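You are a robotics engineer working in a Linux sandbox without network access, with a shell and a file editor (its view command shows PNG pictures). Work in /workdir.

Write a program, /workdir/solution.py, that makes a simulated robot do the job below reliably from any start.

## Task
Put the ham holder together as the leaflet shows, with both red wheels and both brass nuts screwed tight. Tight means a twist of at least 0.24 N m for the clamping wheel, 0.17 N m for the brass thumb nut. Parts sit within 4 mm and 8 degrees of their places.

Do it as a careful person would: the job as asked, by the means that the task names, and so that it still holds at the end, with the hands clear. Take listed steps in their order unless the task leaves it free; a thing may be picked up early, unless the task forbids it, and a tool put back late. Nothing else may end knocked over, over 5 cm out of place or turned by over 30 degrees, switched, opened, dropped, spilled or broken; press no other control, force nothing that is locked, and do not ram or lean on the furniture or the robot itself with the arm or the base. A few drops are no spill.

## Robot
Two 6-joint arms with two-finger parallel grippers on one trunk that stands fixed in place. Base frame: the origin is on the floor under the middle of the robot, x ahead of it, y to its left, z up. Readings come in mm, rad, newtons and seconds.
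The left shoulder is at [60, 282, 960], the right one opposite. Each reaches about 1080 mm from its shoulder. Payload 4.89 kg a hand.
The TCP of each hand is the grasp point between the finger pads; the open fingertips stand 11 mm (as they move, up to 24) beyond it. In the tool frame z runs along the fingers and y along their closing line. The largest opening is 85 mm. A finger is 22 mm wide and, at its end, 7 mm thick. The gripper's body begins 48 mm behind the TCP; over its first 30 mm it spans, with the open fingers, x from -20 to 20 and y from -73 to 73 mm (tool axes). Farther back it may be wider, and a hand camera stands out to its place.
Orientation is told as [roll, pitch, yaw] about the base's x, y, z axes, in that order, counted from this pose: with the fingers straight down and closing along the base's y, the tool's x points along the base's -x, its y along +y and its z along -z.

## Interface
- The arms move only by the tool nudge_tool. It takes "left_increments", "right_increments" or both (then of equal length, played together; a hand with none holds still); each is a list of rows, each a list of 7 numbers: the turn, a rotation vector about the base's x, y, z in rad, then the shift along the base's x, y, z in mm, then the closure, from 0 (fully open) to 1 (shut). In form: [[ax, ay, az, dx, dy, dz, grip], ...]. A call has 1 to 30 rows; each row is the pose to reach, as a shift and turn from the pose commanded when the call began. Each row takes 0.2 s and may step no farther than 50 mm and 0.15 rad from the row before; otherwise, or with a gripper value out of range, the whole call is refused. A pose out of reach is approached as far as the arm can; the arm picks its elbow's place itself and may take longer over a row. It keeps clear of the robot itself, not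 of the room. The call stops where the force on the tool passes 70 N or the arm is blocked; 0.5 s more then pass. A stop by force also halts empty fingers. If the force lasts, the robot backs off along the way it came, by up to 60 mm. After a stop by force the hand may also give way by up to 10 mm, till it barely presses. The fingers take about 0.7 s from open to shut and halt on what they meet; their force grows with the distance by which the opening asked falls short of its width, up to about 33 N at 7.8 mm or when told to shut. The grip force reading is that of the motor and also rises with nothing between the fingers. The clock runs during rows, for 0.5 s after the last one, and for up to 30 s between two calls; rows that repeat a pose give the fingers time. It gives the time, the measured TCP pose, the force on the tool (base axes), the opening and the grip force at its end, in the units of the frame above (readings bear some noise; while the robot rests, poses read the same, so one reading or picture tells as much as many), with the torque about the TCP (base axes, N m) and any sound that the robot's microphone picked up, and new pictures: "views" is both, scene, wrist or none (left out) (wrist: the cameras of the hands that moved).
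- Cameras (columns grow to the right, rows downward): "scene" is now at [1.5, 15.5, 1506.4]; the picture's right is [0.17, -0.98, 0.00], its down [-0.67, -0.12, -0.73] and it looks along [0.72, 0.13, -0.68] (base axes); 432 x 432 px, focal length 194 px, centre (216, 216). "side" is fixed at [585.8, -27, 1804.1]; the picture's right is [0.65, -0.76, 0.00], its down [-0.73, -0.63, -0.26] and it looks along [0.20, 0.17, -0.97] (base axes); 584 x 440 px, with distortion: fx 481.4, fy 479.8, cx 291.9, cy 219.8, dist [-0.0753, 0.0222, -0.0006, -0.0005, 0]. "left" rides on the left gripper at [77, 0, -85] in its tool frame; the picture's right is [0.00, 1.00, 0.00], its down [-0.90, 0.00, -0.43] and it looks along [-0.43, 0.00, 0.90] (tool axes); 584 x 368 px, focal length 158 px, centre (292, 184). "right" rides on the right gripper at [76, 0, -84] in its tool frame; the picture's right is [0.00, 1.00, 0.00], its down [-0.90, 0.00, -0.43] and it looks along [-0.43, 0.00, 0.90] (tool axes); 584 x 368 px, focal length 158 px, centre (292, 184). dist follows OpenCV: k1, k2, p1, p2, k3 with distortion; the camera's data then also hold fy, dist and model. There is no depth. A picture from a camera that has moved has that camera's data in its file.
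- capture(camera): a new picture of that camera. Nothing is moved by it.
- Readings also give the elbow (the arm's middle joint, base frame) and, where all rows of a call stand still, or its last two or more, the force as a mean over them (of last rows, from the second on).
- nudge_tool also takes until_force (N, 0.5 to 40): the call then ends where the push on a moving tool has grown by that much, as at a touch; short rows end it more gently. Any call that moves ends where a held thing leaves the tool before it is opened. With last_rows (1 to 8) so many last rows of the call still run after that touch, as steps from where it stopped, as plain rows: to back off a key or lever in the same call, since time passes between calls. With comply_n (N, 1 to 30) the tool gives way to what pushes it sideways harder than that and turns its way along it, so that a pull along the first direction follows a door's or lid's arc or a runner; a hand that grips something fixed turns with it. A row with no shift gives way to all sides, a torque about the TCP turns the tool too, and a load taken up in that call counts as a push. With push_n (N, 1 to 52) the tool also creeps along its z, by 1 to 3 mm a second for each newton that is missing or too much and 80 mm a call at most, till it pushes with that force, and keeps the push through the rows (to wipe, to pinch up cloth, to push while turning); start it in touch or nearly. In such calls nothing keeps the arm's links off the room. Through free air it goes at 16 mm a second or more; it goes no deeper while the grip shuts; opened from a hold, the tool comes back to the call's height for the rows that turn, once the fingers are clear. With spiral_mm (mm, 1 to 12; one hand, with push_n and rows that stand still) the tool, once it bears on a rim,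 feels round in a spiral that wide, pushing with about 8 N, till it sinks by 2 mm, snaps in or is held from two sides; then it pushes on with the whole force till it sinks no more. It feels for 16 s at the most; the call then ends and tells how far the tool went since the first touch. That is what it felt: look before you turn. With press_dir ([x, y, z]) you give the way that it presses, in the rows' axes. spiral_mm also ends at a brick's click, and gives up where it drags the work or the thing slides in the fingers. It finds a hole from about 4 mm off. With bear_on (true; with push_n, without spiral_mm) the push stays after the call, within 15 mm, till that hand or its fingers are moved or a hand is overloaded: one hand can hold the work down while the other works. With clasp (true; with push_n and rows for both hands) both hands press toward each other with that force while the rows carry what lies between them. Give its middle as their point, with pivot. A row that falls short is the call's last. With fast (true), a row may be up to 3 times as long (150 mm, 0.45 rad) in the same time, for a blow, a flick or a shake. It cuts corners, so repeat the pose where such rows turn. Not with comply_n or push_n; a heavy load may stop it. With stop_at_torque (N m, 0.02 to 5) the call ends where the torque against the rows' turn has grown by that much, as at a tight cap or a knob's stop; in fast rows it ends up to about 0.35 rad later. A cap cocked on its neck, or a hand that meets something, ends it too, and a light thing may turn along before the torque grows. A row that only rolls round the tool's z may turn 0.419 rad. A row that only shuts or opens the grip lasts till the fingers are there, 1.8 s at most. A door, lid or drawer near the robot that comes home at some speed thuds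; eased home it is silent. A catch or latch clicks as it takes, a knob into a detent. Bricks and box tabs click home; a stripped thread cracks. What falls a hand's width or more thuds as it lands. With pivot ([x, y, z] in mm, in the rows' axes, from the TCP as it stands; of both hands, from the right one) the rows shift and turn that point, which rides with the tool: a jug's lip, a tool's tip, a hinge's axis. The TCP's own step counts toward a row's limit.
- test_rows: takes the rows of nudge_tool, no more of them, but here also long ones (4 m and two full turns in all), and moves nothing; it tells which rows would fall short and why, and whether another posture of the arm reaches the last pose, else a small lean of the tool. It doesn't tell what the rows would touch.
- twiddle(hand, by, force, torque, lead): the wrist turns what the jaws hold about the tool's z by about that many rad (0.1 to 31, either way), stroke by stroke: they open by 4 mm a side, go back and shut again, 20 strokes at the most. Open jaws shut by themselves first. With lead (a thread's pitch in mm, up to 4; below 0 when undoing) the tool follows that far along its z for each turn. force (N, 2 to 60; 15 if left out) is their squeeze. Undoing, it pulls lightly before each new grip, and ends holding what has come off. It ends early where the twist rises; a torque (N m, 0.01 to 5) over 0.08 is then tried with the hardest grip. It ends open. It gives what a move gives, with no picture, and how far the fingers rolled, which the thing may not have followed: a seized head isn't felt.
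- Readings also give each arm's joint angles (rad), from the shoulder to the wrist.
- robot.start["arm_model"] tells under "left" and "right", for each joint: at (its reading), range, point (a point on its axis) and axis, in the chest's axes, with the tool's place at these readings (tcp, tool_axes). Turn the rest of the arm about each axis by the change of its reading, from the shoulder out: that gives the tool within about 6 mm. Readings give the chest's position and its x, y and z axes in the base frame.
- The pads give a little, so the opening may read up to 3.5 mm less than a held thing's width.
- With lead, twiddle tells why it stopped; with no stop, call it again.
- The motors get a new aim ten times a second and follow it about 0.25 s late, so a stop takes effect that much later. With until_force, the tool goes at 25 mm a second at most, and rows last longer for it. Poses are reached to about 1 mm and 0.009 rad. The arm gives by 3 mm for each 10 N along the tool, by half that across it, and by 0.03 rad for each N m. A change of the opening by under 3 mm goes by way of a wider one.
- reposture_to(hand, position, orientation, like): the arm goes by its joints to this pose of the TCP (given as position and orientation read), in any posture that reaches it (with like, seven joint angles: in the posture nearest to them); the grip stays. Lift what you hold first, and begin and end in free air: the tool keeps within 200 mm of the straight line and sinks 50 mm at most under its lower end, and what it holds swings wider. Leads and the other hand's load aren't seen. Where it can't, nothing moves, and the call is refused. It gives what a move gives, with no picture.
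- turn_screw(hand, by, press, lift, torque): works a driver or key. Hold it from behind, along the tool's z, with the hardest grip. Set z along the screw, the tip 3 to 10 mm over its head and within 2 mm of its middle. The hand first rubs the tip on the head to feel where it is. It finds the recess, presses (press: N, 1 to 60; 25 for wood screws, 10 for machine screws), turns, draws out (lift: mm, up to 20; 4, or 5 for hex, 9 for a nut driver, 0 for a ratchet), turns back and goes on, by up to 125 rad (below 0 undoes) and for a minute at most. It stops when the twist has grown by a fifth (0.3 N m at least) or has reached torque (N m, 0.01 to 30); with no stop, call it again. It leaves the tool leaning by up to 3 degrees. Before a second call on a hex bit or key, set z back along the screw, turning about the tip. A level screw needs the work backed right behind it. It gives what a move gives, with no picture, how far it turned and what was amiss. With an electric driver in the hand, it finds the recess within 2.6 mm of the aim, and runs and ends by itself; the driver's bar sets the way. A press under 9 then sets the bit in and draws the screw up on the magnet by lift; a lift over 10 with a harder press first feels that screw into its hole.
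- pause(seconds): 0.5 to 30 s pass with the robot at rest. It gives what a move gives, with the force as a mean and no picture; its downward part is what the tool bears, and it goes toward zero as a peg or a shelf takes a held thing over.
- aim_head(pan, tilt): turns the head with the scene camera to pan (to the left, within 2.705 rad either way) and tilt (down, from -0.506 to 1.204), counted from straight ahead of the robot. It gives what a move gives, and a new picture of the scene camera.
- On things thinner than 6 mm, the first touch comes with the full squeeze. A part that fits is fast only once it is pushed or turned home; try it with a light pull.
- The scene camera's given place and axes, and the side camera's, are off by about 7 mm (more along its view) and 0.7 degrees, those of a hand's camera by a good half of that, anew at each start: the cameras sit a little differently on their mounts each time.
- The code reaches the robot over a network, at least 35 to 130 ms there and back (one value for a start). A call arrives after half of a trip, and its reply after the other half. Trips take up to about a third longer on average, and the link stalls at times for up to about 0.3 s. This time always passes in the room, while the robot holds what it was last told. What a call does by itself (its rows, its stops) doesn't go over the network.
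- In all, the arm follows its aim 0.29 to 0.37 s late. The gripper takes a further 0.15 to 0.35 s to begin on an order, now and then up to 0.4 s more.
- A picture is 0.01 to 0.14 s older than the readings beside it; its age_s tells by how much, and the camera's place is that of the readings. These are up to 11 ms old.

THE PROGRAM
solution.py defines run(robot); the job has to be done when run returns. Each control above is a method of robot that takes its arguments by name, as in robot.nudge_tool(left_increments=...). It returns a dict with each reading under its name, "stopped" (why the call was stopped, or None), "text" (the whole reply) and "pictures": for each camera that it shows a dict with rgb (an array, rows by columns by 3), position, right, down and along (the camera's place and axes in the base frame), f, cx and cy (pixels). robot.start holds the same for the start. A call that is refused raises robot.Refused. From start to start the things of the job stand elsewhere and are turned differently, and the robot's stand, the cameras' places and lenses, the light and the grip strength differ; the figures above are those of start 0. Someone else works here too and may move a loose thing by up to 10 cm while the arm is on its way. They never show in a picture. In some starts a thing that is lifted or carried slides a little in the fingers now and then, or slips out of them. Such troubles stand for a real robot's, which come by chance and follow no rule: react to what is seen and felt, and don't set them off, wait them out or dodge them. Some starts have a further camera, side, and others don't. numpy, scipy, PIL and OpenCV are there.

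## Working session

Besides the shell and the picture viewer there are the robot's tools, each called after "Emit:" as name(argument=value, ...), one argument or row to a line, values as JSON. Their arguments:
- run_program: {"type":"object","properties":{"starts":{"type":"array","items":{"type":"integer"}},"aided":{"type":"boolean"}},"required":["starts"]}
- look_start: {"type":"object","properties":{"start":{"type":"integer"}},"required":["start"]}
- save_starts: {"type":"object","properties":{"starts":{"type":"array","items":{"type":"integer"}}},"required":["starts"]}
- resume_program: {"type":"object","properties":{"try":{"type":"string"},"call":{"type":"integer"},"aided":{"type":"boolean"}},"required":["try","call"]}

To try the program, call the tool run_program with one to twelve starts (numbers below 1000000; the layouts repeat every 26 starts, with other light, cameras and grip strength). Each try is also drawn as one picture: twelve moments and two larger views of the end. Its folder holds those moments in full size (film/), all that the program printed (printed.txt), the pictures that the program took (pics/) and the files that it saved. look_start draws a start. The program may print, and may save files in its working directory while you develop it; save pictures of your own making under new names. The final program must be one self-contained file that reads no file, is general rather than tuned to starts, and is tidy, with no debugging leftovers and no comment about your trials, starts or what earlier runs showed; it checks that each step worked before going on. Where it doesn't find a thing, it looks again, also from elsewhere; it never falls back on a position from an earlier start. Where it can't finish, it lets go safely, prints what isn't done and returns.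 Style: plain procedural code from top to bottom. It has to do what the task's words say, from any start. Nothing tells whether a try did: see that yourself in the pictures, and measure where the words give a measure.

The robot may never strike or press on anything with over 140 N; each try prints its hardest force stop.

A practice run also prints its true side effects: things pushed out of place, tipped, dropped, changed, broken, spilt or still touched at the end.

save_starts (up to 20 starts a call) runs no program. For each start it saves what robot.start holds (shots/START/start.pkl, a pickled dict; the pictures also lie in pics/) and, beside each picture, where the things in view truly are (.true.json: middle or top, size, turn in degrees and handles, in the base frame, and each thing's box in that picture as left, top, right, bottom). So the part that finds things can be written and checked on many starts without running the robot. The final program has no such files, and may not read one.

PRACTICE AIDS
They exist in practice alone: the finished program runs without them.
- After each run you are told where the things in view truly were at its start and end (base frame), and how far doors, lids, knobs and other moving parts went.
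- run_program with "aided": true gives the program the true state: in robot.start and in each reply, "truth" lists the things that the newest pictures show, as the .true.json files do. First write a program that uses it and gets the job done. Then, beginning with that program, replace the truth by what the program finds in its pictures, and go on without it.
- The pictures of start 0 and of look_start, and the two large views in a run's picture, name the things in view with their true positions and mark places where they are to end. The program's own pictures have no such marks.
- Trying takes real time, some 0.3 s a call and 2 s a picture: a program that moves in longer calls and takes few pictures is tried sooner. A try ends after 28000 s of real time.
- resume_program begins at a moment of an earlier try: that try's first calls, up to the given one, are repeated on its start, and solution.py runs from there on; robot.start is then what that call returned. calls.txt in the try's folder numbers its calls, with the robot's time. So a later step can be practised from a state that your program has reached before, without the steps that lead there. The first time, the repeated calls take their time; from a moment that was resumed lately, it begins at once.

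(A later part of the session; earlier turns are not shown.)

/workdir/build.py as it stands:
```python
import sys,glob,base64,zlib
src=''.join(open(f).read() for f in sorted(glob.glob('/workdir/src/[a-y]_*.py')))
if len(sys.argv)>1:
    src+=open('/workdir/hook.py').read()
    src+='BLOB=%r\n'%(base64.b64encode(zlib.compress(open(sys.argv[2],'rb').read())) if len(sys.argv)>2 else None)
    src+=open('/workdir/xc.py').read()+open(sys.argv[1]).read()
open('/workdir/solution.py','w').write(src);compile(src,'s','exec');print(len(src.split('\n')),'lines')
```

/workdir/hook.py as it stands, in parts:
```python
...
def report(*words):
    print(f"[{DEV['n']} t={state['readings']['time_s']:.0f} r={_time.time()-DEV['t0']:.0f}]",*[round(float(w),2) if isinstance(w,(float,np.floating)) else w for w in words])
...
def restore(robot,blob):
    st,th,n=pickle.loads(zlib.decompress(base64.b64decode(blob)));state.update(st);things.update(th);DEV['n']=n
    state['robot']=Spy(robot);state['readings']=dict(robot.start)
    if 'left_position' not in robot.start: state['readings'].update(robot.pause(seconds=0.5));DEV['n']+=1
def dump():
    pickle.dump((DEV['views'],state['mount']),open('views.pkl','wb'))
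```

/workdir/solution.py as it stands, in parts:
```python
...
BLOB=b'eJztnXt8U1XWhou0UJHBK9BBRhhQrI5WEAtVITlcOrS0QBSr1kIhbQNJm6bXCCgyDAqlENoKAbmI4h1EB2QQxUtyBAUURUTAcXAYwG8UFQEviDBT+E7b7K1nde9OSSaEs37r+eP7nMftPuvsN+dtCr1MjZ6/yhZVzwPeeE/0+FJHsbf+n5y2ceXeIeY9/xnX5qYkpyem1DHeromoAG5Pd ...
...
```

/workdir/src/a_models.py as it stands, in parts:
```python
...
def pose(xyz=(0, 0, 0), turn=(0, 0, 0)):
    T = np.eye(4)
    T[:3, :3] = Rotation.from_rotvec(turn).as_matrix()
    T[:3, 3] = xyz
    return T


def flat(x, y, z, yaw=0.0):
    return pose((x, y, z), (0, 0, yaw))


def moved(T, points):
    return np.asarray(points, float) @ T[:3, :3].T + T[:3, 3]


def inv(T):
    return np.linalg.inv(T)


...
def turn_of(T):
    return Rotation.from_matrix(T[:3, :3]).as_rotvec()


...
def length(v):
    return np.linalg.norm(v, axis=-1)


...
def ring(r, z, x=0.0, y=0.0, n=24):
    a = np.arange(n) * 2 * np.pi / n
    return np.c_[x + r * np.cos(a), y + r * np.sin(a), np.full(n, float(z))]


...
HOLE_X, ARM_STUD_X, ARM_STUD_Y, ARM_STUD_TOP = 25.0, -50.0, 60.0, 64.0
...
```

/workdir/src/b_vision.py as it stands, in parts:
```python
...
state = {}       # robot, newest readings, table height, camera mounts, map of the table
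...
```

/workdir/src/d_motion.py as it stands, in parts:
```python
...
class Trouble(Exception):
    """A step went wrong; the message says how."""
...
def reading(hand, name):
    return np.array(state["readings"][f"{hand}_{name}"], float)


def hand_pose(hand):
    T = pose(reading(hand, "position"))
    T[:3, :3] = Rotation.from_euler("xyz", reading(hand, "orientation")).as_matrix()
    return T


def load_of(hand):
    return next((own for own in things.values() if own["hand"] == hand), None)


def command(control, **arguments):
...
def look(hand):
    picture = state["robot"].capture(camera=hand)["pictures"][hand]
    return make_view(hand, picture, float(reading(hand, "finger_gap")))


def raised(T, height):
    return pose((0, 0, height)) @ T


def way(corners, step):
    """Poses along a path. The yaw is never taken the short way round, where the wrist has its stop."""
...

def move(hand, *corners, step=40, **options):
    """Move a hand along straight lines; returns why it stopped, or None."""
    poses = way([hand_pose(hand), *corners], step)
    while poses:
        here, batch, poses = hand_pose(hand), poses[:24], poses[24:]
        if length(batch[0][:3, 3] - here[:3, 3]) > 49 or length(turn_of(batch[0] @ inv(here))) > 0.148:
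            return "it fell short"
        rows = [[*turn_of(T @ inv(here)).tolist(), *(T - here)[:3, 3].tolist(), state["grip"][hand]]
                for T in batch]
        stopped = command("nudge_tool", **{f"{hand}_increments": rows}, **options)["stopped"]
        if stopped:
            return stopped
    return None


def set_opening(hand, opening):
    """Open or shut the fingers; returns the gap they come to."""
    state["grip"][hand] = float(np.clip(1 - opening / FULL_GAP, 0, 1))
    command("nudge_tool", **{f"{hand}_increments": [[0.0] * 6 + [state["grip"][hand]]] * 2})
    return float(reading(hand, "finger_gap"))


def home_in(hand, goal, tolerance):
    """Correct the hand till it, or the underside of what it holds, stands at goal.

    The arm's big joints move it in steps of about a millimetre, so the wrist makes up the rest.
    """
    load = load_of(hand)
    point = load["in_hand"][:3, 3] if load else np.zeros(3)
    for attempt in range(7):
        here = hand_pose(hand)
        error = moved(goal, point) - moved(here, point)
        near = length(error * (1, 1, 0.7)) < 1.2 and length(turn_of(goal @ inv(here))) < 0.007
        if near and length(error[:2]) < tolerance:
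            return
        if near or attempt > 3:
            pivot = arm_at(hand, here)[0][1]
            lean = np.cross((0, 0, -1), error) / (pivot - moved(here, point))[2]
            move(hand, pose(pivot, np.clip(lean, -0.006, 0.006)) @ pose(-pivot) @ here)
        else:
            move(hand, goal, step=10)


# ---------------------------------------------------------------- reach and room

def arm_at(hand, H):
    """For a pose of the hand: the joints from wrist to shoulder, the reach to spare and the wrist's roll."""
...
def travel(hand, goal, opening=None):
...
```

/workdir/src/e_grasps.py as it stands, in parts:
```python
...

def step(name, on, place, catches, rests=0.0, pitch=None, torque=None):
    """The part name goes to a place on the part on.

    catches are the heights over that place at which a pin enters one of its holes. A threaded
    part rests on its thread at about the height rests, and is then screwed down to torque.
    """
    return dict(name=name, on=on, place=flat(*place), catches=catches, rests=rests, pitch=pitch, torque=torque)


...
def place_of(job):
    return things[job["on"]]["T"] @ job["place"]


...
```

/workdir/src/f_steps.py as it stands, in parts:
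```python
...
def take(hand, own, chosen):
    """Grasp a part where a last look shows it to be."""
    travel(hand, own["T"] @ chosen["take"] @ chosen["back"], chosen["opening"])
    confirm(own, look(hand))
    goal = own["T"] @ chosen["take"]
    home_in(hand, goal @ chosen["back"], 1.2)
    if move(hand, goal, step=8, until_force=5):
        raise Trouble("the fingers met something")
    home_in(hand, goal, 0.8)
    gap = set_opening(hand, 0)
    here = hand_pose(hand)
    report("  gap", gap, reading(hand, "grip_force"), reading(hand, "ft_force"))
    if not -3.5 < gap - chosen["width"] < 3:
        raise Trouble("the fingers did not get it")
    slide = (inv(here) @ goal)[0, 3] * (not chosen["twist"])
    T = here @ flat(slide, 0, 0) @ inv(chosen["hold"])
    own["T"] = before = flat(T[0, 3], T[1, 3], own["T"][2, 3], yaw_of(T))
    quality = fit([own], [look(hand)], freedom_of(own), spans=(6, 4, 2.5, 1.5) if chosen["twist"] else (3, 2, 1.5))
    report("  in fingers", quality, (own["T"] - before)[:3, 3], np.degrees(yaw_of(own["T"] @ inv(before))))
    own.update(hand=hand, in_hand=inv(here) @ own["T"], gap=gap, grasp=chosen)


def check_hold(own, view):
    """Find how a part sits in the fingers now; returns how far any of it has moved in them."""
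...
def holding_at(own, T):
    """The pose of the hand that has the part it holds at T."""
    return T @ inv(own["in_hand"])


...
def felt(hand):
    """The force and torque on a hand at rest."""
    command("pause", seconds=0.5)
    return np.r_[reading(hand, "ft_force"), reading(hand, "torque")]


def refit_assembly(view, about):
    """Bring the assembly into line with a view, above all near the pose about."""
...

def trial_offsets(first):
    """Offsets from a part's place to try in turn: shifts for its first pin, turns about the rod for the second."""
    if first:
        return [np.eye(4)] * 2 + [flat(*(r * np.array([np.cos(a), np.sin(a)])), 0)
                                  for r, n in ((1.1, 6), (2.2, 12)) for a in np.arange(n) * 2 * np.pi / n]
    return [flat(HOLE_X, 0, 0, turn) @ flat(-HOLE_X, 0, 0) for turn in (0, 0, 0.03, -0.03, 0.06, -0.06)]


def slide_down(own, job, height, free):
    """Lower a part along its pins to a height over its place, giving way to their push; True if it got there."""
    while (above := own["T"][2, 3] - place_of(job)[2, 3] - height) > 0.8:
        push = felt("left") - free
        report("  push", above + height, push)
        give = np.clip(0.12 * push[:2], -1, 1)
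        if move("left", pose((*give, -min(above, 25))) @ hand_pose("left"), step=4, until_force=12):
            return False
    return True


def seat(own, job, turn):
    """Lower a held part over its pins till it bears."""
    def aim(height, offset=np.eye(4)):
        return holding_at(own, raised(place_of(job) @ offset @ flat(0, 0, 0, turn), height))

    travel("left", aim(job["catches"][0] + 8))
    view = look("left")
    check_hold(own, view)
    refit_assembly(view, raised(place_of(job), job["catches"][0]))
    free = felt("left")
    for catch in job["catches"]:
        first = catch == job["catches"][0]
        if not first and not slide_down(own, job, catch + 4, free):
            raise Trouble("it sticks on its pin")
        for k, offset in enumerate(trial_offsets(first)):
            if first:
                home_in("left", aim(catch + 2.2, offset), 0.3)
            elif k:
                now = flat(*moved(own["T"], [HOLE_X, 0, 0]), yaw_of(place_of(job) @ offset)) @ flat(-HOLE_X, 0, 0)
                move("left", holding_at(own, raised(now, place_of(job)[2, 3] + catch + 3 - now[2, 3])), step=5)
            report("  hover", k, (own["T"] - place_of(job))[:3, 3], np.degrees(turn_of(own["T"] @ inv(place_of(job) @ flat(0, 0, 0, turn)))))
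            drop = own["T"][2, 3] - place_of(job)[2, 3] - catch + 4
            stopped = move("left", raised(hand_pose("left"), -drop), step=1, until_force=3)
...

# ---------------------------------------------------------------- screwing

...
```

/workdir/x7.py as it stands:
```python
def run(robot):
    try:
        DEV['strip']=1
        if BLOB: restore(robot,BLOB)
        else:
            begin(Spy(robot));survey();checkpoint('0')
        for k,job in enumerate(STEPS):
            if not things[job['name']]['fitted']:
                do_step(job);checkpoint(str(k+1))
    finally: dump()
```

```bash
cd /workdir && python3 - <<'EOF'
s=open('src/f_steps.py').read()
old=s[s.index('def slide_down'):s.index('def seat')]
new='''def rub(radius, press):
    """Go once round a small circle, bearing down by press mm, so that a caught edge slips in."""
    rows = [[0.0] * 3 + [x, y, -press, 1.0] for x, y, _ in ring(radius, 0, n=10).tolist() + [(0.0, 0.0, 0)]]
    command("nudge_tool", left_increments=rows)


def slide_down(own, job, height, free):
    """Lower a part along its pins to a height over its place, giving way to their push."""
    caught = 0
    while (above := own["T"][2, 3] - place_of(job)[2, 3] - height) > 0.8:
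        push = felt("left") - free
        report("  push", above + height, push)
        give = np.clip(0.12 * push[:2], -1, 1)
        if move("left", pose((*give, -min(above, 40))) @ hand_pose("left"), step=3, until_force=7):
            caught += 1
            if caught > 8:
                raise Trouble("it sticks on its pin")
            rub(0.8 + 0.1 * caught, 1.5 + 0.2 * caught)


'''
s=s.replace(old,new)
s=s.replace('''        if not first and not slide_down(own, job, catch + 4, free):
            raise Trouble("it sticks on its pin")
''','''        if not first:
            slide_down(own, job, catch + 4, free)
''')
open('src/f_steps.py','w').write(s)
EOF
python3 build.py x7.py runs/014_start0/cp_3.pkl
```

```text
1535 lines
```

Emit:
resume_program(
  try="014_start0",
  call=231,
)

```text
start 0: the program crashed; ended at 461 s after 69 calls; force stops 0; side effects: ham post is still touched; picture: runs/018_start0/film.png
truly, at the start (base frame, mm): ham holder board middle [881.0, 204.0, 824.0], turned -94.0 degrees; fat dish middle [890.0, 521.0, 748.0], turned -98.0 degrees; ham cradle middle [718.0, 510.0, 763.0], turned -73.0 degrees; wooden post middle [943.0, -137.0, 795.0], turned -91.0 degrees; dowel middle [751.0, 284.0, 760.0], turned -101.0 degrees; cross arm middle [776.0, -176.0, 772.0], turned -56.0 degrees; hoof saddle middle [766.0, -50.0, 753.0], turned -87.0 degrees; clamp bar middle [709.0, 61.0, 750.0], turned 34.0 degrees; clamping wheel middle [685.0, 340.0, 750.0], turned -66.0 degrees; brass thumb nut middle [660.0, 232.0, 748.0], turned -105.0 degrees; clamping wheel middle [746.0, 342.0, 750.0], turned -97.0 degrees; brass thumb nut middle [703.0, 170.0, 748.0], turned -91.0 degrees; dowel holder middle [751.0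, 284.0, 750.0], turned -101.0 degrees
truly, at the end (base frame, mm): ham holder board middle [864.0, 470.0, 824.0], turned -89.0 degrees; fat dish middle [861.0, 585.0, 772.0], turned -93.0 degrees; ham cradle middle [860.0, 585.0, 790.0], turned -89.0 degrees; wooden post middle [868.0, 330.0, 836.0], turned -92.0 degrees; dowel middle [751.0, 284.0, 760.0], turned -101.0 degrees; cross arm middle [776.0, -176.0, 772.0], turned -56.0 degrees; hoof saddle middle [766.0, -50.0, 753.0], turned -87.0 degrees; clamp bar middle [709.0, 61.0, 750.0], turned 34.0 degrees; clamping wheel middle [861.0, 585.0, 781.0], turned -69.0 degrees; brass thumb nut middle [660.0, 232.0, 748.0], turned -105.0 degrees; clamping wheel middle [746.0, 342.0, 750.0], turned -97.0 degrees; brass thumb nut middle [703.0, 170.0, 748.0], turned -91.0 degrees; dowel holder middle [751.0, 284.0, 750.0], turned -101.0 degrees; leaflet middle [1141.0, 125.0, 873.0], turned -96.0 degrees
on the tool changed by as much as was asked; 
[282 t=445 r=114]   entered False [ 0.6  -0.4  15.21] [-0.3  0.6 -2.8] [ 0.04 -0.02  0.  ]
[284 t=446 r=117]   hold 0.78 [0.31 0.06] free 0.82 1.57 [ 0.76 -0.05 -0.6 ] -0.42 40.0
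[285 t=447 r=119]   hover 2 [-0.55 -0.09 16.51] [-0.12  0.05  1.62]
     >> nudge_tool {'until_force': 3} | stopped in row 7 (left hand): the force on the tool changed by as much as was asked; 
[286 t=449 r=122]   entered False [ 0.04 -0.37 12.9 ] [-0.5  0.1 -2.4] [ 0.07 -0.06 -0.09]
[288 t=450 r=125]   hold 0.75 [-0.22  0.02] free 0.8 1.63 [ 0.22 -0.08 -0.6 ] -0.43 40.0
[289 t=451 r=127]   hover 3 [ 1.17 -0.51 17.39] [ 0.06 -0.23 -1.31]
     >> nudge_tool {'until_force': 3} | stopped in row 7 (left hand): the force on the tool changed by as much as was asked; 
[290 t=453 r=131]   entered False [ 0.76 -0.31 12.99] [ 0.9  1.1 -2.9] [-0.01  0.03  0.03]
[292 t=454 r=133]   hold 0.7 [-0.05 -0.06] free 0.79 1.91 [ 0.5  -0.21 -0.73] -0.49 40.0
[293 t=455 r=135]   hover 4 [-0.59 -0.5  17.19] [ 0.12 -0.22  2.96]
     >> nudge_tool {'until_force': 3} | stopped in row 4 (left hand): the force on the tool changed by as much as was asked; 
[294 t=456 r=138]   entered False [-0.4  -0.19 16.08] [-0.3  0.1 -2.2] [ 0.03  0.02 -0.02]
[296 t=457 r=141]   hold 0.85 [0.1  0.02] free 0.85 1.01 [ 0.2   0.01 -0.22] -0.38 40.0
[297 t=458 r=143]   hover 5 [ 1.41 -0.45 16.7 ] [ 0.    0.29 -3.11]
     >> nudge_tool {'until_force': 3} | stopped in row 5 (left hand): the force on the tool changed by as much as was asked; 
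[298 t=460 r=147]   entered False [ 1.53 -0.25 14.09] [-0.3 -0.1 -2.8] [-0.04  0.02 -0.04]
[300 t=461 r=150]   hold 0.83 [-0.15  0.25] free 0.82 1.13 [ 0.1   0.2  -0.39] -0.34 40.0
[300 t=461 r=150] post: it does not go over its pin
Traceback (most recent call last):
  File "solution.py", line 1533, in run
    do_step(job);checkpoint(str(k+1))
    ~~~~~~~^^^^^
  File "solution.py", line 1471, in do_step
    recover(own)
    ~~~~~~~^^^^^
  File "solution.py", line 1468, in do_step
    return fit_part(job)
  File "solution.py", line 1436, in fit_part
    seat(own, job, turn)
    ~~~~^^^^^^^^^^^^^^^^
  File "solution.py", line 1234, in seat
    raise Trouble("it does not go over its pin")
<run_path>.Trouble: it does not go over its pin
```

```bash
cd /workdir && sed -n 14,36p runs/018_start0/printed.txt | cut -c1-170; python3 show.py 18 284 300 full
```

```text
[256 t=408 r=51]   gap 40.0 32.0 [-0.6 -1.6  0.2]
[257 t=408 r=52]   in fingers 0.98 [ 0.5   0.11 -0.  ] 0.06
[259 t=413 r=59]   hold 0.88 [-0.1  -0.01] free 0.91 1.47 [ 0.4  -0.05 -0.69] -0.32 40.0
[259 t=413 r=59]   assembly 0.95 [-0.05  0.04 -0.  ] 0.0
[267 t=421 r=68]   hover 0 [  1.    -0.21 148.  ] [ 0.01 -0.52 -0.17]
[268 t=423 r=71]   entered True [  0.8   -0.41 141.1 ] [-0.3 -0.3 -3.2] [0.02 0.04 0.01]
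[269 t=423 r=72]   hold 0.86 [0.22 0.09] free 0.89 1.27 [ 0.6   0.07 -0.51] -0.32 40.0
[270 t=424 r=74]   push 141.1 [ 0.5  -1.3  -1.   -0.02  0.06 -0.07]
[272 t=429 r=82]   push 99.99 [ 1.    0.7  -0.8   0.08  0.03  0.01]
[274 t=433 r=91]   push 60.8 [ 1.3   1.   -0.8  -0.02  0.   -0.03]
[276 t=438 r=100]   push 20.7 [ 0.8  -0.2   0.2   0.03  0.06 -0.05]
[277 t=439 r=102]   hover 0 [ 0.61  0.01 17.4 ] [ 0.01 -0.46 -0.19]
     >> nudge_tool {'until_force': 3} | stopped in row 8 (left hand): the force on the tool changed by as much as was asked; 
[278 t=441 r=106]   entered False [ 0.51 -0.29 13.  ] [-0.4  0.  -3. ] [ 0.06  0.03 -0.04]
[280 t=442 r=109]   hold 0.75 [-0.2  -0.06] free 0.79 1.6 [ 0.35 -0.24 -0.7 ] -0.37 40.0
[281 t=443 r=111]   hover 1 [ 0.07 -0.5  16.41] [-0.12  0.05 -0.01]
     >> nudge_tool {'until_force': 3} | stopped in row 4 (left hand): the force on the tool changed by as much as was asked; 
[282 t=445 r=114]   entered False [ 0.6  -0.4  15.21] [-0.3  0.6 -2.8] [ 0.04 -0.02  0.  ]
[284 t=446 r=117]   hold 0.78 [0.31 0.06] free 0.82 1.57 [ 0.76 -0.05 -0.6 ] -0.42 40.0
[285 t=447 r=119]   hover 2 [-0.55 -0.09 16.51] [-0.12  0.05  1.62]
     >> nudge_tool {'until_force': 3} | stopped in row 7 (left hand): the force on the tool changed by as much as was asked; 
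[286 t=449 r=122]   entered False [ 0.04 -0.37 12.9 ] [-0.5  0.1 -2.4] [ 0.07 -0.06 -0.09]
[288 t=450 r=125]   hold 0.75 [-0.22  0.02] free 0.8 1.63 [ 0.22 -0.08 -0.6 ] -0.43 40.0
[234, 237, 241, 243, 248, 251, 257, 259, 269, 280, 284, 288, 292, 296, 300]
```

View /workdir/v/a.png

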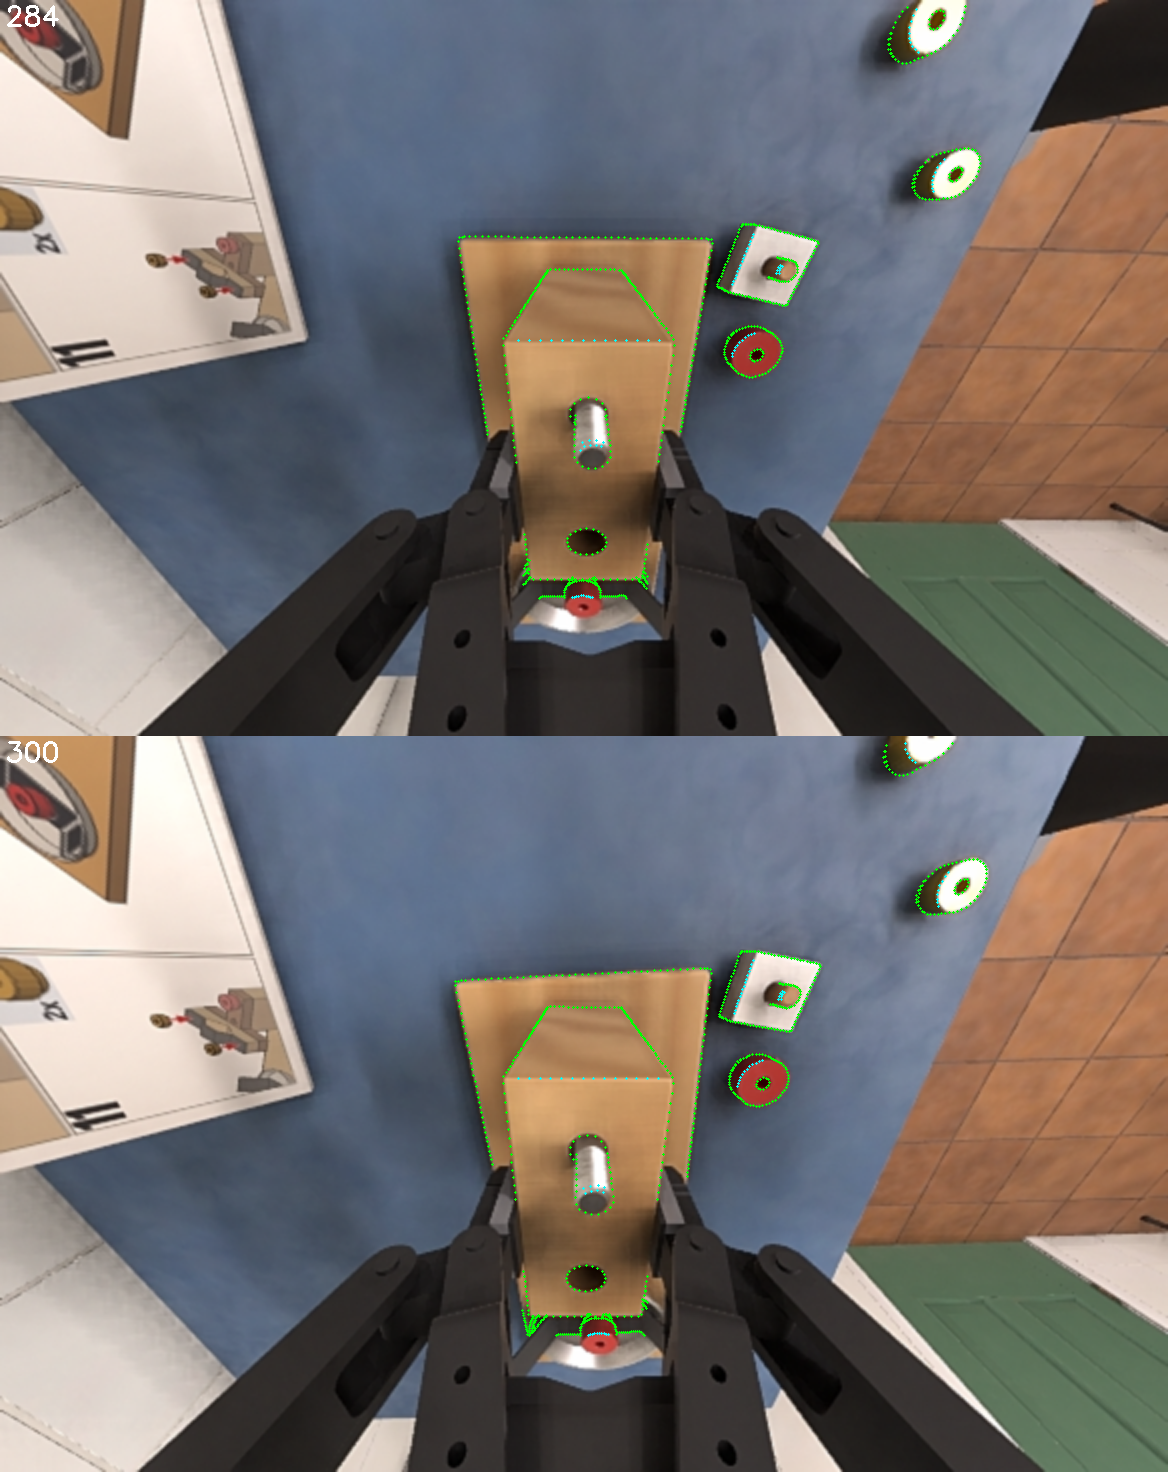

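```bash
cd /workdir && cat > x6.py <<'EOF'
def run(robot):
    restore(robot,BLOB);h='left';state['grip'][h]=1.0
    point=np.array([0,0,-100.])
    for lean in [(0,.002,0)]*4+[(0,-.002,0)]*5+[(.002,0,0)]*4+[(-.002,0,0)]*5:
        here=hand_pose(h);pivot=arm_at(h,here)[0][1];q=reading(h,'joint angles')
        G=pose(pivot,lean)@pose(-pivot)@here
        move(h,G);now=hand_pose(h)
        print(moved(G,point)-moved(here,point),moved(now,point)-moved(here,point),np.degrees(turn_of(now@inv(here))),(reading(h,'joint angles')-q)*1000)
    for k in range(8):
        here=hand_pose(h);q=reading(h,'joint angles');move(h,here);now=hand_pose(h)
        print('still',moved(now,point)-moved(here,point),(reading(h,'joint angles')-q)*1000)
EOF
python3 build.py x6.py runs/014_start0/cp_3.pkl
```

```text
1536 lines
```

Emit:
resume_program(
  try="018_start0",
  call=260,
)

```text
start 0: the program ran to its end; ended at 438 s after 26 calls; force stops 0; side effects: ham post is still touched; picture: runs/019_start0/film.png
truly, at the start (base frame, mm): ham holder board middle [881.0, 204.0, 824.0], turned -94.0 degrees; fat dish middle [890.0, 521.0, 748.0], turned -98.0 degrees; ham cradle middle [718.0, 510.0, 763.0], turned -73.0 degrees; wooden post middle [943.0, -137.0, 795.0], turned -91.0 degrees; dowel middle [751.0, 284.0, 760.0], turned -101.0 degrees; cross arm middle [776.0, -176.0, 772.0], turned -56.0 degrees; hoof saddle middle [766.0, -50.0, 753.0], turned -87.0 degrees; clamp bar middle [709.0, 61.0, 750.0], turned 34.0 degrees; clamping wheel middle [685.0, 340.0, 750.0], turned -66.0 degrees; brass thumb nut middle [660.0, 232.0, 748.0], turned -105.0 degrees; clamping wheel middle [746.0, 342.0, 750.0], turned -97.0 degrees; brass thumb nut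 middle [703.0, 170.0, 748.0], turned -91.0 degrees; dowel holder middle [751.0, 284.0, 750.0], turned -101.0 degrees
truly, at the end (base frame, mm): ham holder board middle [863.0, 470.0, 824.0], turned -89.0 degrees; fat dish middle [861.0, 585.0, 772.0], turned -93.0 degrees; ham cradle middle [860.0, 585.0, 790.0], turned -89.0 degrees; wooden post middle [867.0, 330.0, 972.0], turned -89.0 degrees; dowel middle [751.0, 284.0, 760.0], turned -101.0 degrees; cross arm middle [776.0, -176.0, 772.0], turned -56.0 degrees; hoof saddle middle [766.0, -50.0, 753.0], turned -87.0 degrees; clamp bar middle [709.0, 61.0, 750.0], turned 34.0 degrees; clamping wheel middle [861.0, 585.0, 781.0], turned -69.0 degrees; brass thumb nut middle [660.0, 232.0, 748.0], turned -105.0 degrees; clamping wheel middle [746.0, 342.0, 750.0], turned -97.0 degrees; brass thumb nut middle [703.0, 170.0, 748.0], turned -91.0 degrees; dowel holder middle [751.0, 284.0, 750.0], turned -101.0 degrees; leaflet middle [1141.0, 125.0, 873.0], turned -96.0 degrees
[-0.68  0.   -0.2 ] [-0.9 -0.4  0.2] [-0.  0. -0.] [ 0. -3.  0.  5.  2.  0.  0.]
[-0.68  0.   -0.2 ] [ 0.   0.  -0.1] [-0.  0. -0.] [0. 2. 0. 0. 0. 0. 0.]
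[-0.68  0.   -0.2 ] [-0.8 -1.1  0. ] [-0.  0. -0.] [ 2. -4.  0.  5.  4.  0.  2.]
[-0.68  0.   -0.2 ] [-0.9 -0.3 -0.7] [-0.  0. -0.] [ 0. -3.  0.  9.  3.  0.  0.]
[0.68 0.   0.2 ] [ 0.   0.  -0.1] [-0.  0. -0.] [0. 0. 0. 0. 0. 0. 0.]
[0.68 0.   0.2 ] [1.  0.2 1. ] [-0.  0. -0.] [  0.   3.   0. -10.  -5.   0.   0.]
[0.68 0.   0.2 ] [0.1 0.  0.1] [-0.  0. -0.] [0. 0. 0. 0. 0. 0. 0.]
[0.68 0.   0.2 ] [1.2 0.2 0. ] [-0.  0. -0.] [ 0.  4.  0. -7. -4.  0.  0.]
[0.68 0.   0.2 ] [0.  0.  0.2] [-0.  0. -0.] [0. 0. 0. 0. 0. 0. 0.]
[0.   0.68 0.02] [-0.4  1.   0.1] [-0.  0. -0.] [-2.  0.  0.  1.  0.  0. -2.]
[0.   0.68 0.02] [0. 0. 0.] [-0.  0. -0.] [0. 0. 0. 0. 0. 0. 0.]
[0.   0.68 0.02] [ 0.2  1.2 -1. ] [-0.  0. -0.] [-2. -2.  0.  4.  4.  0.  0.]
[0.   0.68 0.02] [ 0.  -0.1  0. ] [-0.  0. -0.] [0. 2. 0. 0. 0. 0. 0.]
[ 0.   -0.68 -0.02] [-0.1  0.   1. ] [-0.  0. -0.] [ 0.  0.  0. -4. -4.  0.  0.]
[ 0.   -0.68 -0.02] [ 0.1 -0.1 -0.8] [-0.  0. -0.] [0. 0. 0. 2. 2. 0. 0.]
[ 0.   -0.68 -0.02] [ 0.4 -0.8 -0.2] [-0.  0. -0.] [ 2.  1.  0. -2.  0.  0.  0.]
[ 0.   -0.68 -0.02] [ 0.3 -1.1  0.6] [-0.  0. -0.] [ 2.  0.  0. -3. -2.  0.  2.]
[ 0.   -0.68 -0.02] [0.  0.1 0. ] [-0.  0. -0.] [0. 0. 0. 0. 0. 0. 0.]
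still [0. 0. 0.] [0. 0. 0. 0. 0. 0. 0.]
still [0. 0. 0.] [0. 0. 0. 0. 0. 0. 0.]
still [0. 0. 0.] [0. 0. 0. 0. 0. 0. 0.]
still [0. 0. 0.] [0. 0. 0. 0. 0. 0. 0.]
still [0. 0. 0.] [0. 0. 0. 0. 0. 0. 0.]
still [0. 0. 0.] [0. 0. 0. 0. 0. 0. 0.]
still [ 0.   0.  -0.1] [0. 0. 0. 0. 0. 0. 0.]
still [0. 0. 0.] [0. 0. 0. 0. 0. 0. 0.]
```

```bash
cd /workdir && python3 - <<'EOF'
s=open('src/d_motion.py').read()
old=s[s.index('def home_in'):s.index('# ---------------------------------------------------------------- reach and room')]
new='''def home_in(hand, goal, tolerance=0.55):
    """Correct the hand till it, or the underside of what it holds, stands at goal.

    The arm moves in steps of about a millimetre and half a degree, which sets the tolerance.
    """
    load = load_of(hand)
    point = load["in_hand"][:3, 3] if load else np.zeros(3)
    for _ in range(5):
        here = hand_pose(hand)
        error = moved(goal, point) - moved(here, point)
        if abs(turn_of(goal @ inv(here))).max() > 0.007:
            move(hand, goal, step=10)
        elif abs(error * (1, 1, 0.6)).max() > tolerance:
            move(hand, pose(error) @ here, step=10)
        else:
            return


'''
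s=s.replace(old,new)
open('src/d_motion.py','w').write(s)
EOF
cat > x6.py <<'EOF'
def run(robot):
    restore(robot,BLOB);h='left';state['grip'][h]=1.0
    def st(tag): print(tag,state['readings']['time_s'],hand_pose(h)[:3,3],reading(h,'orientation')*57.3,reading(h,'ft_force'),reading(h,'torque'))
    st('start');look(h)
    move(h,pose((1.5,2.0,-4))@hand_pose(h));st('off')
    move(h,pose((0,0,-8))@hand_pose(h),step=1,until_force=3);st('touch')
    r=command('nudge_tool',left_increments=[[0.]*6+[1.]]*2,push_n=8,spiral_mm=4,press_dir=[0,0,-1]);st('spiral');print([l for l in r['text'].split('\n') if not l.startswith(('left_','right_','chest'))]);look(h)
    r=command('nudge_tool',left_increments=[[0.]*6+[1.]]*25,push_n=8,press_dir=[0,0,-1],comply_n=2);st('push');print([l for l in r['text'].split('\n') if not l.startswith(('left_','right_','chest'))]);look(h)
    dump()
EOF
python3 build.py x6.py runs/014_start0/cp_3.pkl
```

```text
1531 lines
```

Emit:
resume_program(
  try="018_start0",
  call=260,
)

```text
start 0: the program ran to its end; ended at 428 s after 7 calls; force stops 0; side effects: ham post is still touched; picture: runs/020_start0/film.png
truly, at the start (base frame, mm): ham holder board middle [881.0, 204.0, 824.0], turned -94.0 degrees; fat dish middle [890.0, 521.0, 748.0], turned -98.0 degrees; ham cradle middle [718.0, 510.0, 763.0], turned -73.0 degrees; wooden post middle [943.0, -137.0, 795.0], turned -91.0 degrees; dowel middle [751.0, 284.0, 760.0], turned -101.0 degrees; cross arm middle [776.0, -176.0, 772.0], turned -56.0 degrees; hoof saddle middle [766.0, -50.0, 753.0], turned -87.0 degrees; clamp bar middle [709.0, 61.0, 750.0], turned 34.0 degrees; clamping wheel middle [685.0, 340.0, 750.0], turned -66.0 degrees; brass thumb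 nut middle [660.0, 232.0, 748.0], turned -105.0 degrees; clamping wheel middle [746.0, 342.0, 750.0], turned -97.0 degrees; brass thumb nut middle [703.0, 170.0, 748.0], turned -91.0 degrees; dowel holder middle [751.0, 284.0, 750.0], turned -101.0 degrees
truly, at the end (base frame, mm): ham holder board middle [863.0, 470.0, 824.0], turned -89.0 degrees; fat dish middle [861.0, 585.0, 772.0], turned -93.0 degrees; ham cradle middle [860.0, 585.0, 790.0], turned -89.0 degrees; wooden post middle [867.0, 331.0, 872.0], turned -90.0 degrees; dowel middle [751.0, 284.0, 760.0], turned -101.0 degrees; cross arm middle [776.0, -176.0, 772.0], turned -56.0 degrees; hoof saddle middle [766.0, -50.0, 753.0], turned -87.0 degrees; clamp bar middle [709.0, 61.0, 750.0], turned 34.0 degrees; brass thumb nut middle [660.0, 232.0, 748.0], turned -105.0 degrees; clamping wheel middle [746.0, 342.0, 750.0], turned -97.0 degrees; brass thumb nut middle [703.0, 170.0, 748.0], turned -91.0 degrees; dowel holder middle [751.0, 284.0, 750.0], turned -101.0 degrees; leaflet middle [1141.0, 125.0, 873.0], turned -96.0 degrees
start 414.1 [ 866.6  337.  1017.8] [ 0.23 -0.4  90.59] [-0.3 -0.4 -3.2] [0.02 0.02 0.01]
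off 415.2 [ 867.8  338.1 1014. ] [ 0.23 -0.4  90.59] [-0.1  0.6 -1.4] [ 0.04 -0.01 -0.01]
     >> nudge_tool {'until_force': 3} | stopped in row 8 (left hand): the force on the tool changed by as much as was asked; 
touch 417.4 [ 867.5  338.1 1010.2] [ 0.23 -0.29 90.59] [-0.6 -1.  -1.9] [-0.01 -0.04 -0.01]
     >> nudge_tool {'push_n': 8, 'spiral_mm': 4, 'press_dir': [0, 0, -1]} | stopped in row 2 (left hand): it sank and bears again, or is held from two sides; the commanded pose is now the measured one
spiral 422.5 [866.6 337.6 994.9] [ 0.17  0.11 90.02] [ 0.   0.5 -2.6] [0.01 0.   0.  ]
['time_s: 422.5', "left joints allow a turn about the tool's z of: [4.538, -1.396]", 'the left tool went since the first touch: [-0.5, -0.8, -15.2]', 'head pan, tilt: [0.176, 0.75]', 'stopped in row 2 (left hand): it sank and bears again, or is held from two sides; the commanded pose is now the measured one']
     >> nudge_tool {'push_n': 8, 'press_dir': [0, 0, -1], 'comply_n': 2} | 
push 428.3 [866.9 336.9 917.8] [ 0.29  0.23 90.13] [-0.1 -0.7 -3. ] [0.   0.01 0.01]
['time_s: 428.3', "left joints allow a turn about the tool's z of: [4.538, -1.396]", 'head pan, tilt: [0.176, 0.75]']
```

```bash
cd /workdir && python3 - <<'EOF'
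s=open('src/d_motion.py').read()
old=s[s.index('def move('):s.index('def set_opening')]
new='''def follow(hand, poses, **options):
    """Take a hand through poses; returns why it stopped, or None."""
    while poses:
        here, batch, poses = hand_pose(hand), poses[:28], poses[28:]
        if length(batch[0][:3, 3] - here[:3, 3]) > 49 or length(turn_of(batch[0] @ inv(here))) > 0.148:
            return "it fell short"
        rows = [[*turn_of(T @ inv(here)).tolist(), *(T - here)[:3, 3].tolist(), state["grip"][hand]]
                for T in batch]
        stopped = command("nudge_tool", **{f"{hand}_increments": rows}, **options)["stopped"]
        if stopped:
            return stopped
    return None


def move(hand, *corners, step=40, **options):
    """Move a hand along straight lines."""
    return follow(hand, way([hand_pose(hand), *corners], step), **options)


'''
s=s.replace(old,new)
open('src/d_motion.py','w').write(s)
s=open('src/f_steps.py').read()
old=s[s.index('def trial_offsets'):s.index('# ---------------------------------------------------------------- screwing')]
new='''def height_of(own, job):
    return own["T"][2, 3] - place_of(job)[2, 3]


def rub(own, radius, press, swing):
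    """Circle and swing a held part a little, bearing down by press mm, so that a caught edge slips in."""
    axis = moved(own["T"], [HOLE_X * (own["kind"] in ("post", "arm")), 0, 0])
    here, angles = hand_pose("left"), np.arange(1, 13) * np.pi / 6
    poses = [flat(*(axis + (radius * np.cos(a), radius * np.sin(a), -press)), swing * np.sin(a)) @ pose(-axis) @ here
             for a in angles]
    follow("left", poses + [raised(here, -press)])


def slide_down(own, job, free):
    """Lower a part along its pins till it bears, giving way to their push."""
    caught = low = 0
    while caught < 8:
        above, push = height_of(own, job) - job["rests"], felt("left") - free
        report("  push", above, push)
        give = pose((*np.clip(0.12 * push[:2], -1, 1), 0)) @ hand_pose("left")
        if above > 7:
            if not move("left", raised(give, -min(above - 4.5, 50)), step=3, until_force=7):
                continue
        else:
            move("left", raised(give, -above - 4), step=1.2, until_force=5)
            low += 1
            if height_of(own, job) - job["rests"] < 1.2 or low == 3:
                return
        caught += 1
        rub(own, 0.9 + 0.1 * caught, 1.2 + 0.2 * caught, 0.012 * caught)
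    raise Trouble("it sticks on its pin")


def seat(own, job, turn):
    """Put a held part over its pins and lower it till it bears."""
    def aim(height):
        return holding_at(own, place_of(job) @ flat(0, 0, height, turn))

    travel("left", aim(job["entry"] + 8))
    free, view = felt("left"), look("left")
    check_hold(own, view)
    refit_assembly(view, raised(place_of(job), job["entry"]))
    for _ in range(3):
        home_in("left", aim(job["entry"] + 2.5))
        report("  hover", (own["T"] - place_of(job))[:3, 3], np.degrees(turn_of(own["T"] @ inv(place_of(job) @ flat(0, 0, 0, turn)))))
        drop = height_of(own, job) - job["entry"] + 4
        if move("left", raised(hand_pose("left"), -drop), step=1, until_force=3) \\
                and height_of(own, job) > job["entry"] - 2:
            report("  blocked", (own["T"] - place_of(job))[:3, 3])
            command("nudge_tool", left_increments=[[0.0] * 6 + [1.0]] * 2, push_n=8, spiral_mm=4, press_dir=[0, 0, -1])
        shift = check_hold(own, look("left"))
        report("  entered", (own["T"] - place_of(job))[:3, 3], shift)
        if height_of(own, job) < job["entry"] - 1.5 and shift < 3:
            break
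        move("left", raised(hand_pose("left"), job["entry"] + 8 - height_of(own, job)), step=4)
        view = look("left")
        check_hold(own, view)
        refit_assembly(view, raised(place_of(job), job["entry"]))
    else:
        raise Trouble("it does not go over its pin")
    slide_down(own, job, free)
    report("  bears", (own["T"] - place_of(job))[:3, 3])


'''
s=s.replace(old,new)
s=s.replace('home_in(hand, goal, 0.8)','home_in(hand, goal, 0.7)')
open('src/f_steps.py','w').write(s)
s=open('src/e_grasps.py').read()
s=s.replace('job["catches"][0]','job["entry"]').replace("place, catches, rests","place, entry, rests").replace("catches=catches","entry=entry")
s=s.replace('''    catches are the heights over that place at which a pin enters one of its holes. A threaded
    part rests on its thread at about the height rests, and is then screwed down to torque.''','''    entry is the height over that place at which it meets its first pin. A threaded part rests
    on its thread at about the height rests, and is then screwed down to torque.''')
import re
s=re.sub(r'\), \((\d+),( \d+)?\)',r'), \1',s)
open('src/e_grasps.py','w').write(s)
EOF
grep -n -A13 '^STEPS' src/e_grasps.py; sed -i 's/or .push_n. in kw:/or "push_n" in kw:/; s/elif rep.get(.stopped.) or name/elif (rep.get("stopped") and "as much as was asked" not in rep["stopped"] and "torque grew" not in rep["stopped"]) or name/' hook.py; python3 build.py x7.py runs/014_start0/cp_3.pkl
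```

```text
76:STEPS = [
77-    step("dish", "board", (BOSS_X, 0, 24), 21),
78-    step("cradle", "board", (BOSS_X, 0, 27), 18),
79-    step("wheel 1", "board", (BOSS_X, 0, 31), 14, **WHEEL),
80-    step("post", "board", (POST_X, 0, 24), 145),
81-    step("dowel", "post", (-HOLE_X, 0, 94), 16),
82-    step("arm", "board", (POST_X, 0, 134), 35),
83-    step("wheel 2", "board", (POST_X + HOLE_X, 0, 154), 15, **WHEEL),
84-    step("saddle", "arm", (ARM_STUD_X, 0, 20), 44),
85-    step("bar", "arm", (ARM_STUD_X, 0, 46), 18),
86-    step("nut 1", "arm", (ARM_STUD_X, -ARM_STUD_Y, 51), 13, **NUT),
87-    step("nut 2", "arm", (ARM_STUD_X, ARM_STUD_Y, 51), 13, **NUT),
88-]
89-
1535 lines
```

Emit:
resume_program(
  try="014_start0",
  call=231,
)

```text
start 0: the program crashed; ended at 585 s after 120 calls; force stops 0; side effects: ham arm is still touched; picture: runs/021_start0/film.png
truly, at the start (base frame, mm): ham holder board middle [881.0, 204.0, 824.0], turned -94.0 degrees; fat dish middle [890.0, 521.0, 748.0], turned -98.0 degrees; ham cradle middle [718.0, 510.0, 763.0], turned -73.0 degrees; wooden post middle [943.0, -137.0, 795.0], turned -91.0 degrees; dowel middle [751.0, 284.0, 760.0], turned -101.0 degrees; cross arm middle [776.0, -176.0, 772.0], turned -56.0 degrees; hoof saddle middle [766.0, -50.0, 753.0], turned -87.0 degrees; clamp bar middle [709.0, 61.0, 750.0], turned 34.0 degrees; clamping wheel middle [685.0, 340.0, 750.0], turned -66.0 degrees; brass thumb nut middle [660.0, 232.0, 748.0], turned -105.0 degrees; clamping wheel middle [746.0, 342.0, 750.0], turned -97.0 degrees; brass thumb nut middle [703.0, 170.0, 748.0], turned -91.0 degrees; dowel holder middle [751.0, 284.0, 750.0], turned -101.0 degrees
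truly, at the end (base frame, mm): ham holder board middle [863.0, 470.0, 824.0], turned -89.0 degrees; fat dish middle [861.0, 585.0, 772.0], turned -93.0 degrees; ham cradle middle [860.0, 585.0, 790.0], turned -89.0 degrees; wooden post middle [866.0, 331.0, 819.0], turned -89.0 degrees; dowel middle [865.0, 355.0, 874.0], turned -72.0 degrees; cross arm middle [865.0, 345.0, 920.0], turned -89.0 degrees; hoof saddle middle [766.0, -50.0, 753.0], turned -87.0 degrees; clamp bar middle [709.0, 61.0, 750.0], turned 34.0 degrees; clamping wheel middle [861.0, 585.0, 781.0], turned -69.0 degrees; brass thumb nut middle [660.0, 232.0, 748.0], turned -105.0 degrees; clamping wheel middle [746.0, 342.0, 750.0], turned -97.0 degrees; brass thumb nut middle [703.0, 170.0, 748.0], turned -91.0 degrees; dowel holder middle [751.0, 284.0, 750.0], turned -101.0 degrees; leaflet middle [1141.0, 125.0, 873.0], turned -96.0 degrees
rs [ 0.26  1.29 -2.1 ]
[296 t=484 r=210]   assembly 0.87 [-0.36 -0.05 -0.  ] 0.04
[296 t=484 r=210]   placed 0.52 [-1.11  0.1  -0.  ] -0.0
CHECKPOINT 5 296
[296 t=484 r=210] arm
[296 t=484 r=212]  shift right [ 781.96 -184.67] [ 700. -204.] [0. 0.]
[299 t=493 r=217]   seen 0.92 [-0.07  0.06 -0.  ] 0.94
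[303 t=500 r=222]   gap 40.0 32.1 [ 1.1 -0.2 -0.1]
[304 t=500 r=222]   in fingers 0.92 [0.26 0.32 0.  ] 0.04
[306 t=503 r=227]   hold 0.88 [-0.85  0.4 ] free 0.89 0.68 [-0.74  0.35 -0.35] -0.25 40.0
[311 t=509 r=232]   seen 0.95 [-0.08  0.2  -0.  ] 0.86
[314 t=519 r=238]   seen 0.98 [-0.63 -0.1  -0.  ] 0.89
[317 t=525 r=242]   gap 40.2 32.0 [-0.6  0.5 -0.4]
[318 t=525 r=243]   in fingers 0.89 [ 0.34 -0.26 -0.  ] -0.19
[321 t=533 r=251]   hold 0.88 [ 0.34 -0.01] free 0.83 0.88 [ 0.49  0.04 -0.76] -0.08 40.2
[321 t=533 r=251]   assembly 0.87 [-0.04  0.32 -0.  ] 0.0
[325 t=537 r=254]   hover [-0.02 -0.16 37.65] [ 0.17  0.   -0.15]
[327 t=539 r=256]   hold 0.82 [-0.35  0.11] free 0.88 1.33 [-0.36  0.17 -0.59] -0.65 40.2
[327 t=539 r=256]   entered [-0.12 -0.51 31.25] 0.41
[328 t=540 r=257]   push 31.25 [-0.4  -0.4  -0.6   0.    0.03 -0.03]
[331 t=547 r=266]   push 13.78 [-0.8  -1.2   3.2   0.01  0.06 -0.08]
[334 t=552 r=275]   push 13.38 [-0.1  -0.4   4.1   0.    0.05 -0.04]
[337 t=558 r=283]   push 13.3 [-0.4  -3.6   5.4   0.03  0.06 -0.06]
[340 t=564 r=293]   push 13.32 [ 0.6  -2.8   5.1   0.05  0.02  0.01]
[343 t=569 r=303]   push 13.23 [-0.5  -1.2   5.    0.07  0.02 -0.05]
[346 t=575 r=316]   push 13.28 [-0.8  -2.8   4.6   0.05  0.02 -0.01]
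[349 t=581 r=329]   push 13.03 [-1.3  -2.4   7.5   0.    0.01 -0.07]
[351 t=585 r=341] arm: it sticks on its pin
Traceback (most recent call last):
  File "solution.py", line 1533, in run
    do_step(job);checkpoint(str(k+1))
    ~~~~~~~^^^^^
  File "solution.py", line 1471, in do_step
    recover(own)
    ~~~~~~~^^^^^
  File "solution.py", line 1468, in do_step
    return fit_part(job)
  File "solution.py", line 1436, in fit_part
    seat(own, job, turn)
    ~~~~^^^^^^^^^^^^^^^^
  File "solution.py", line 1238, in seat
    slide_down(own, job, free)
    ~~~~~~~~~~^^^^^^^^^^^^^^^^
  File "solution.py", line 1208, in slide_down
    raise Trouble("it sticks on its pin")
<run_path>.Trouble: it sticks on its pin
```

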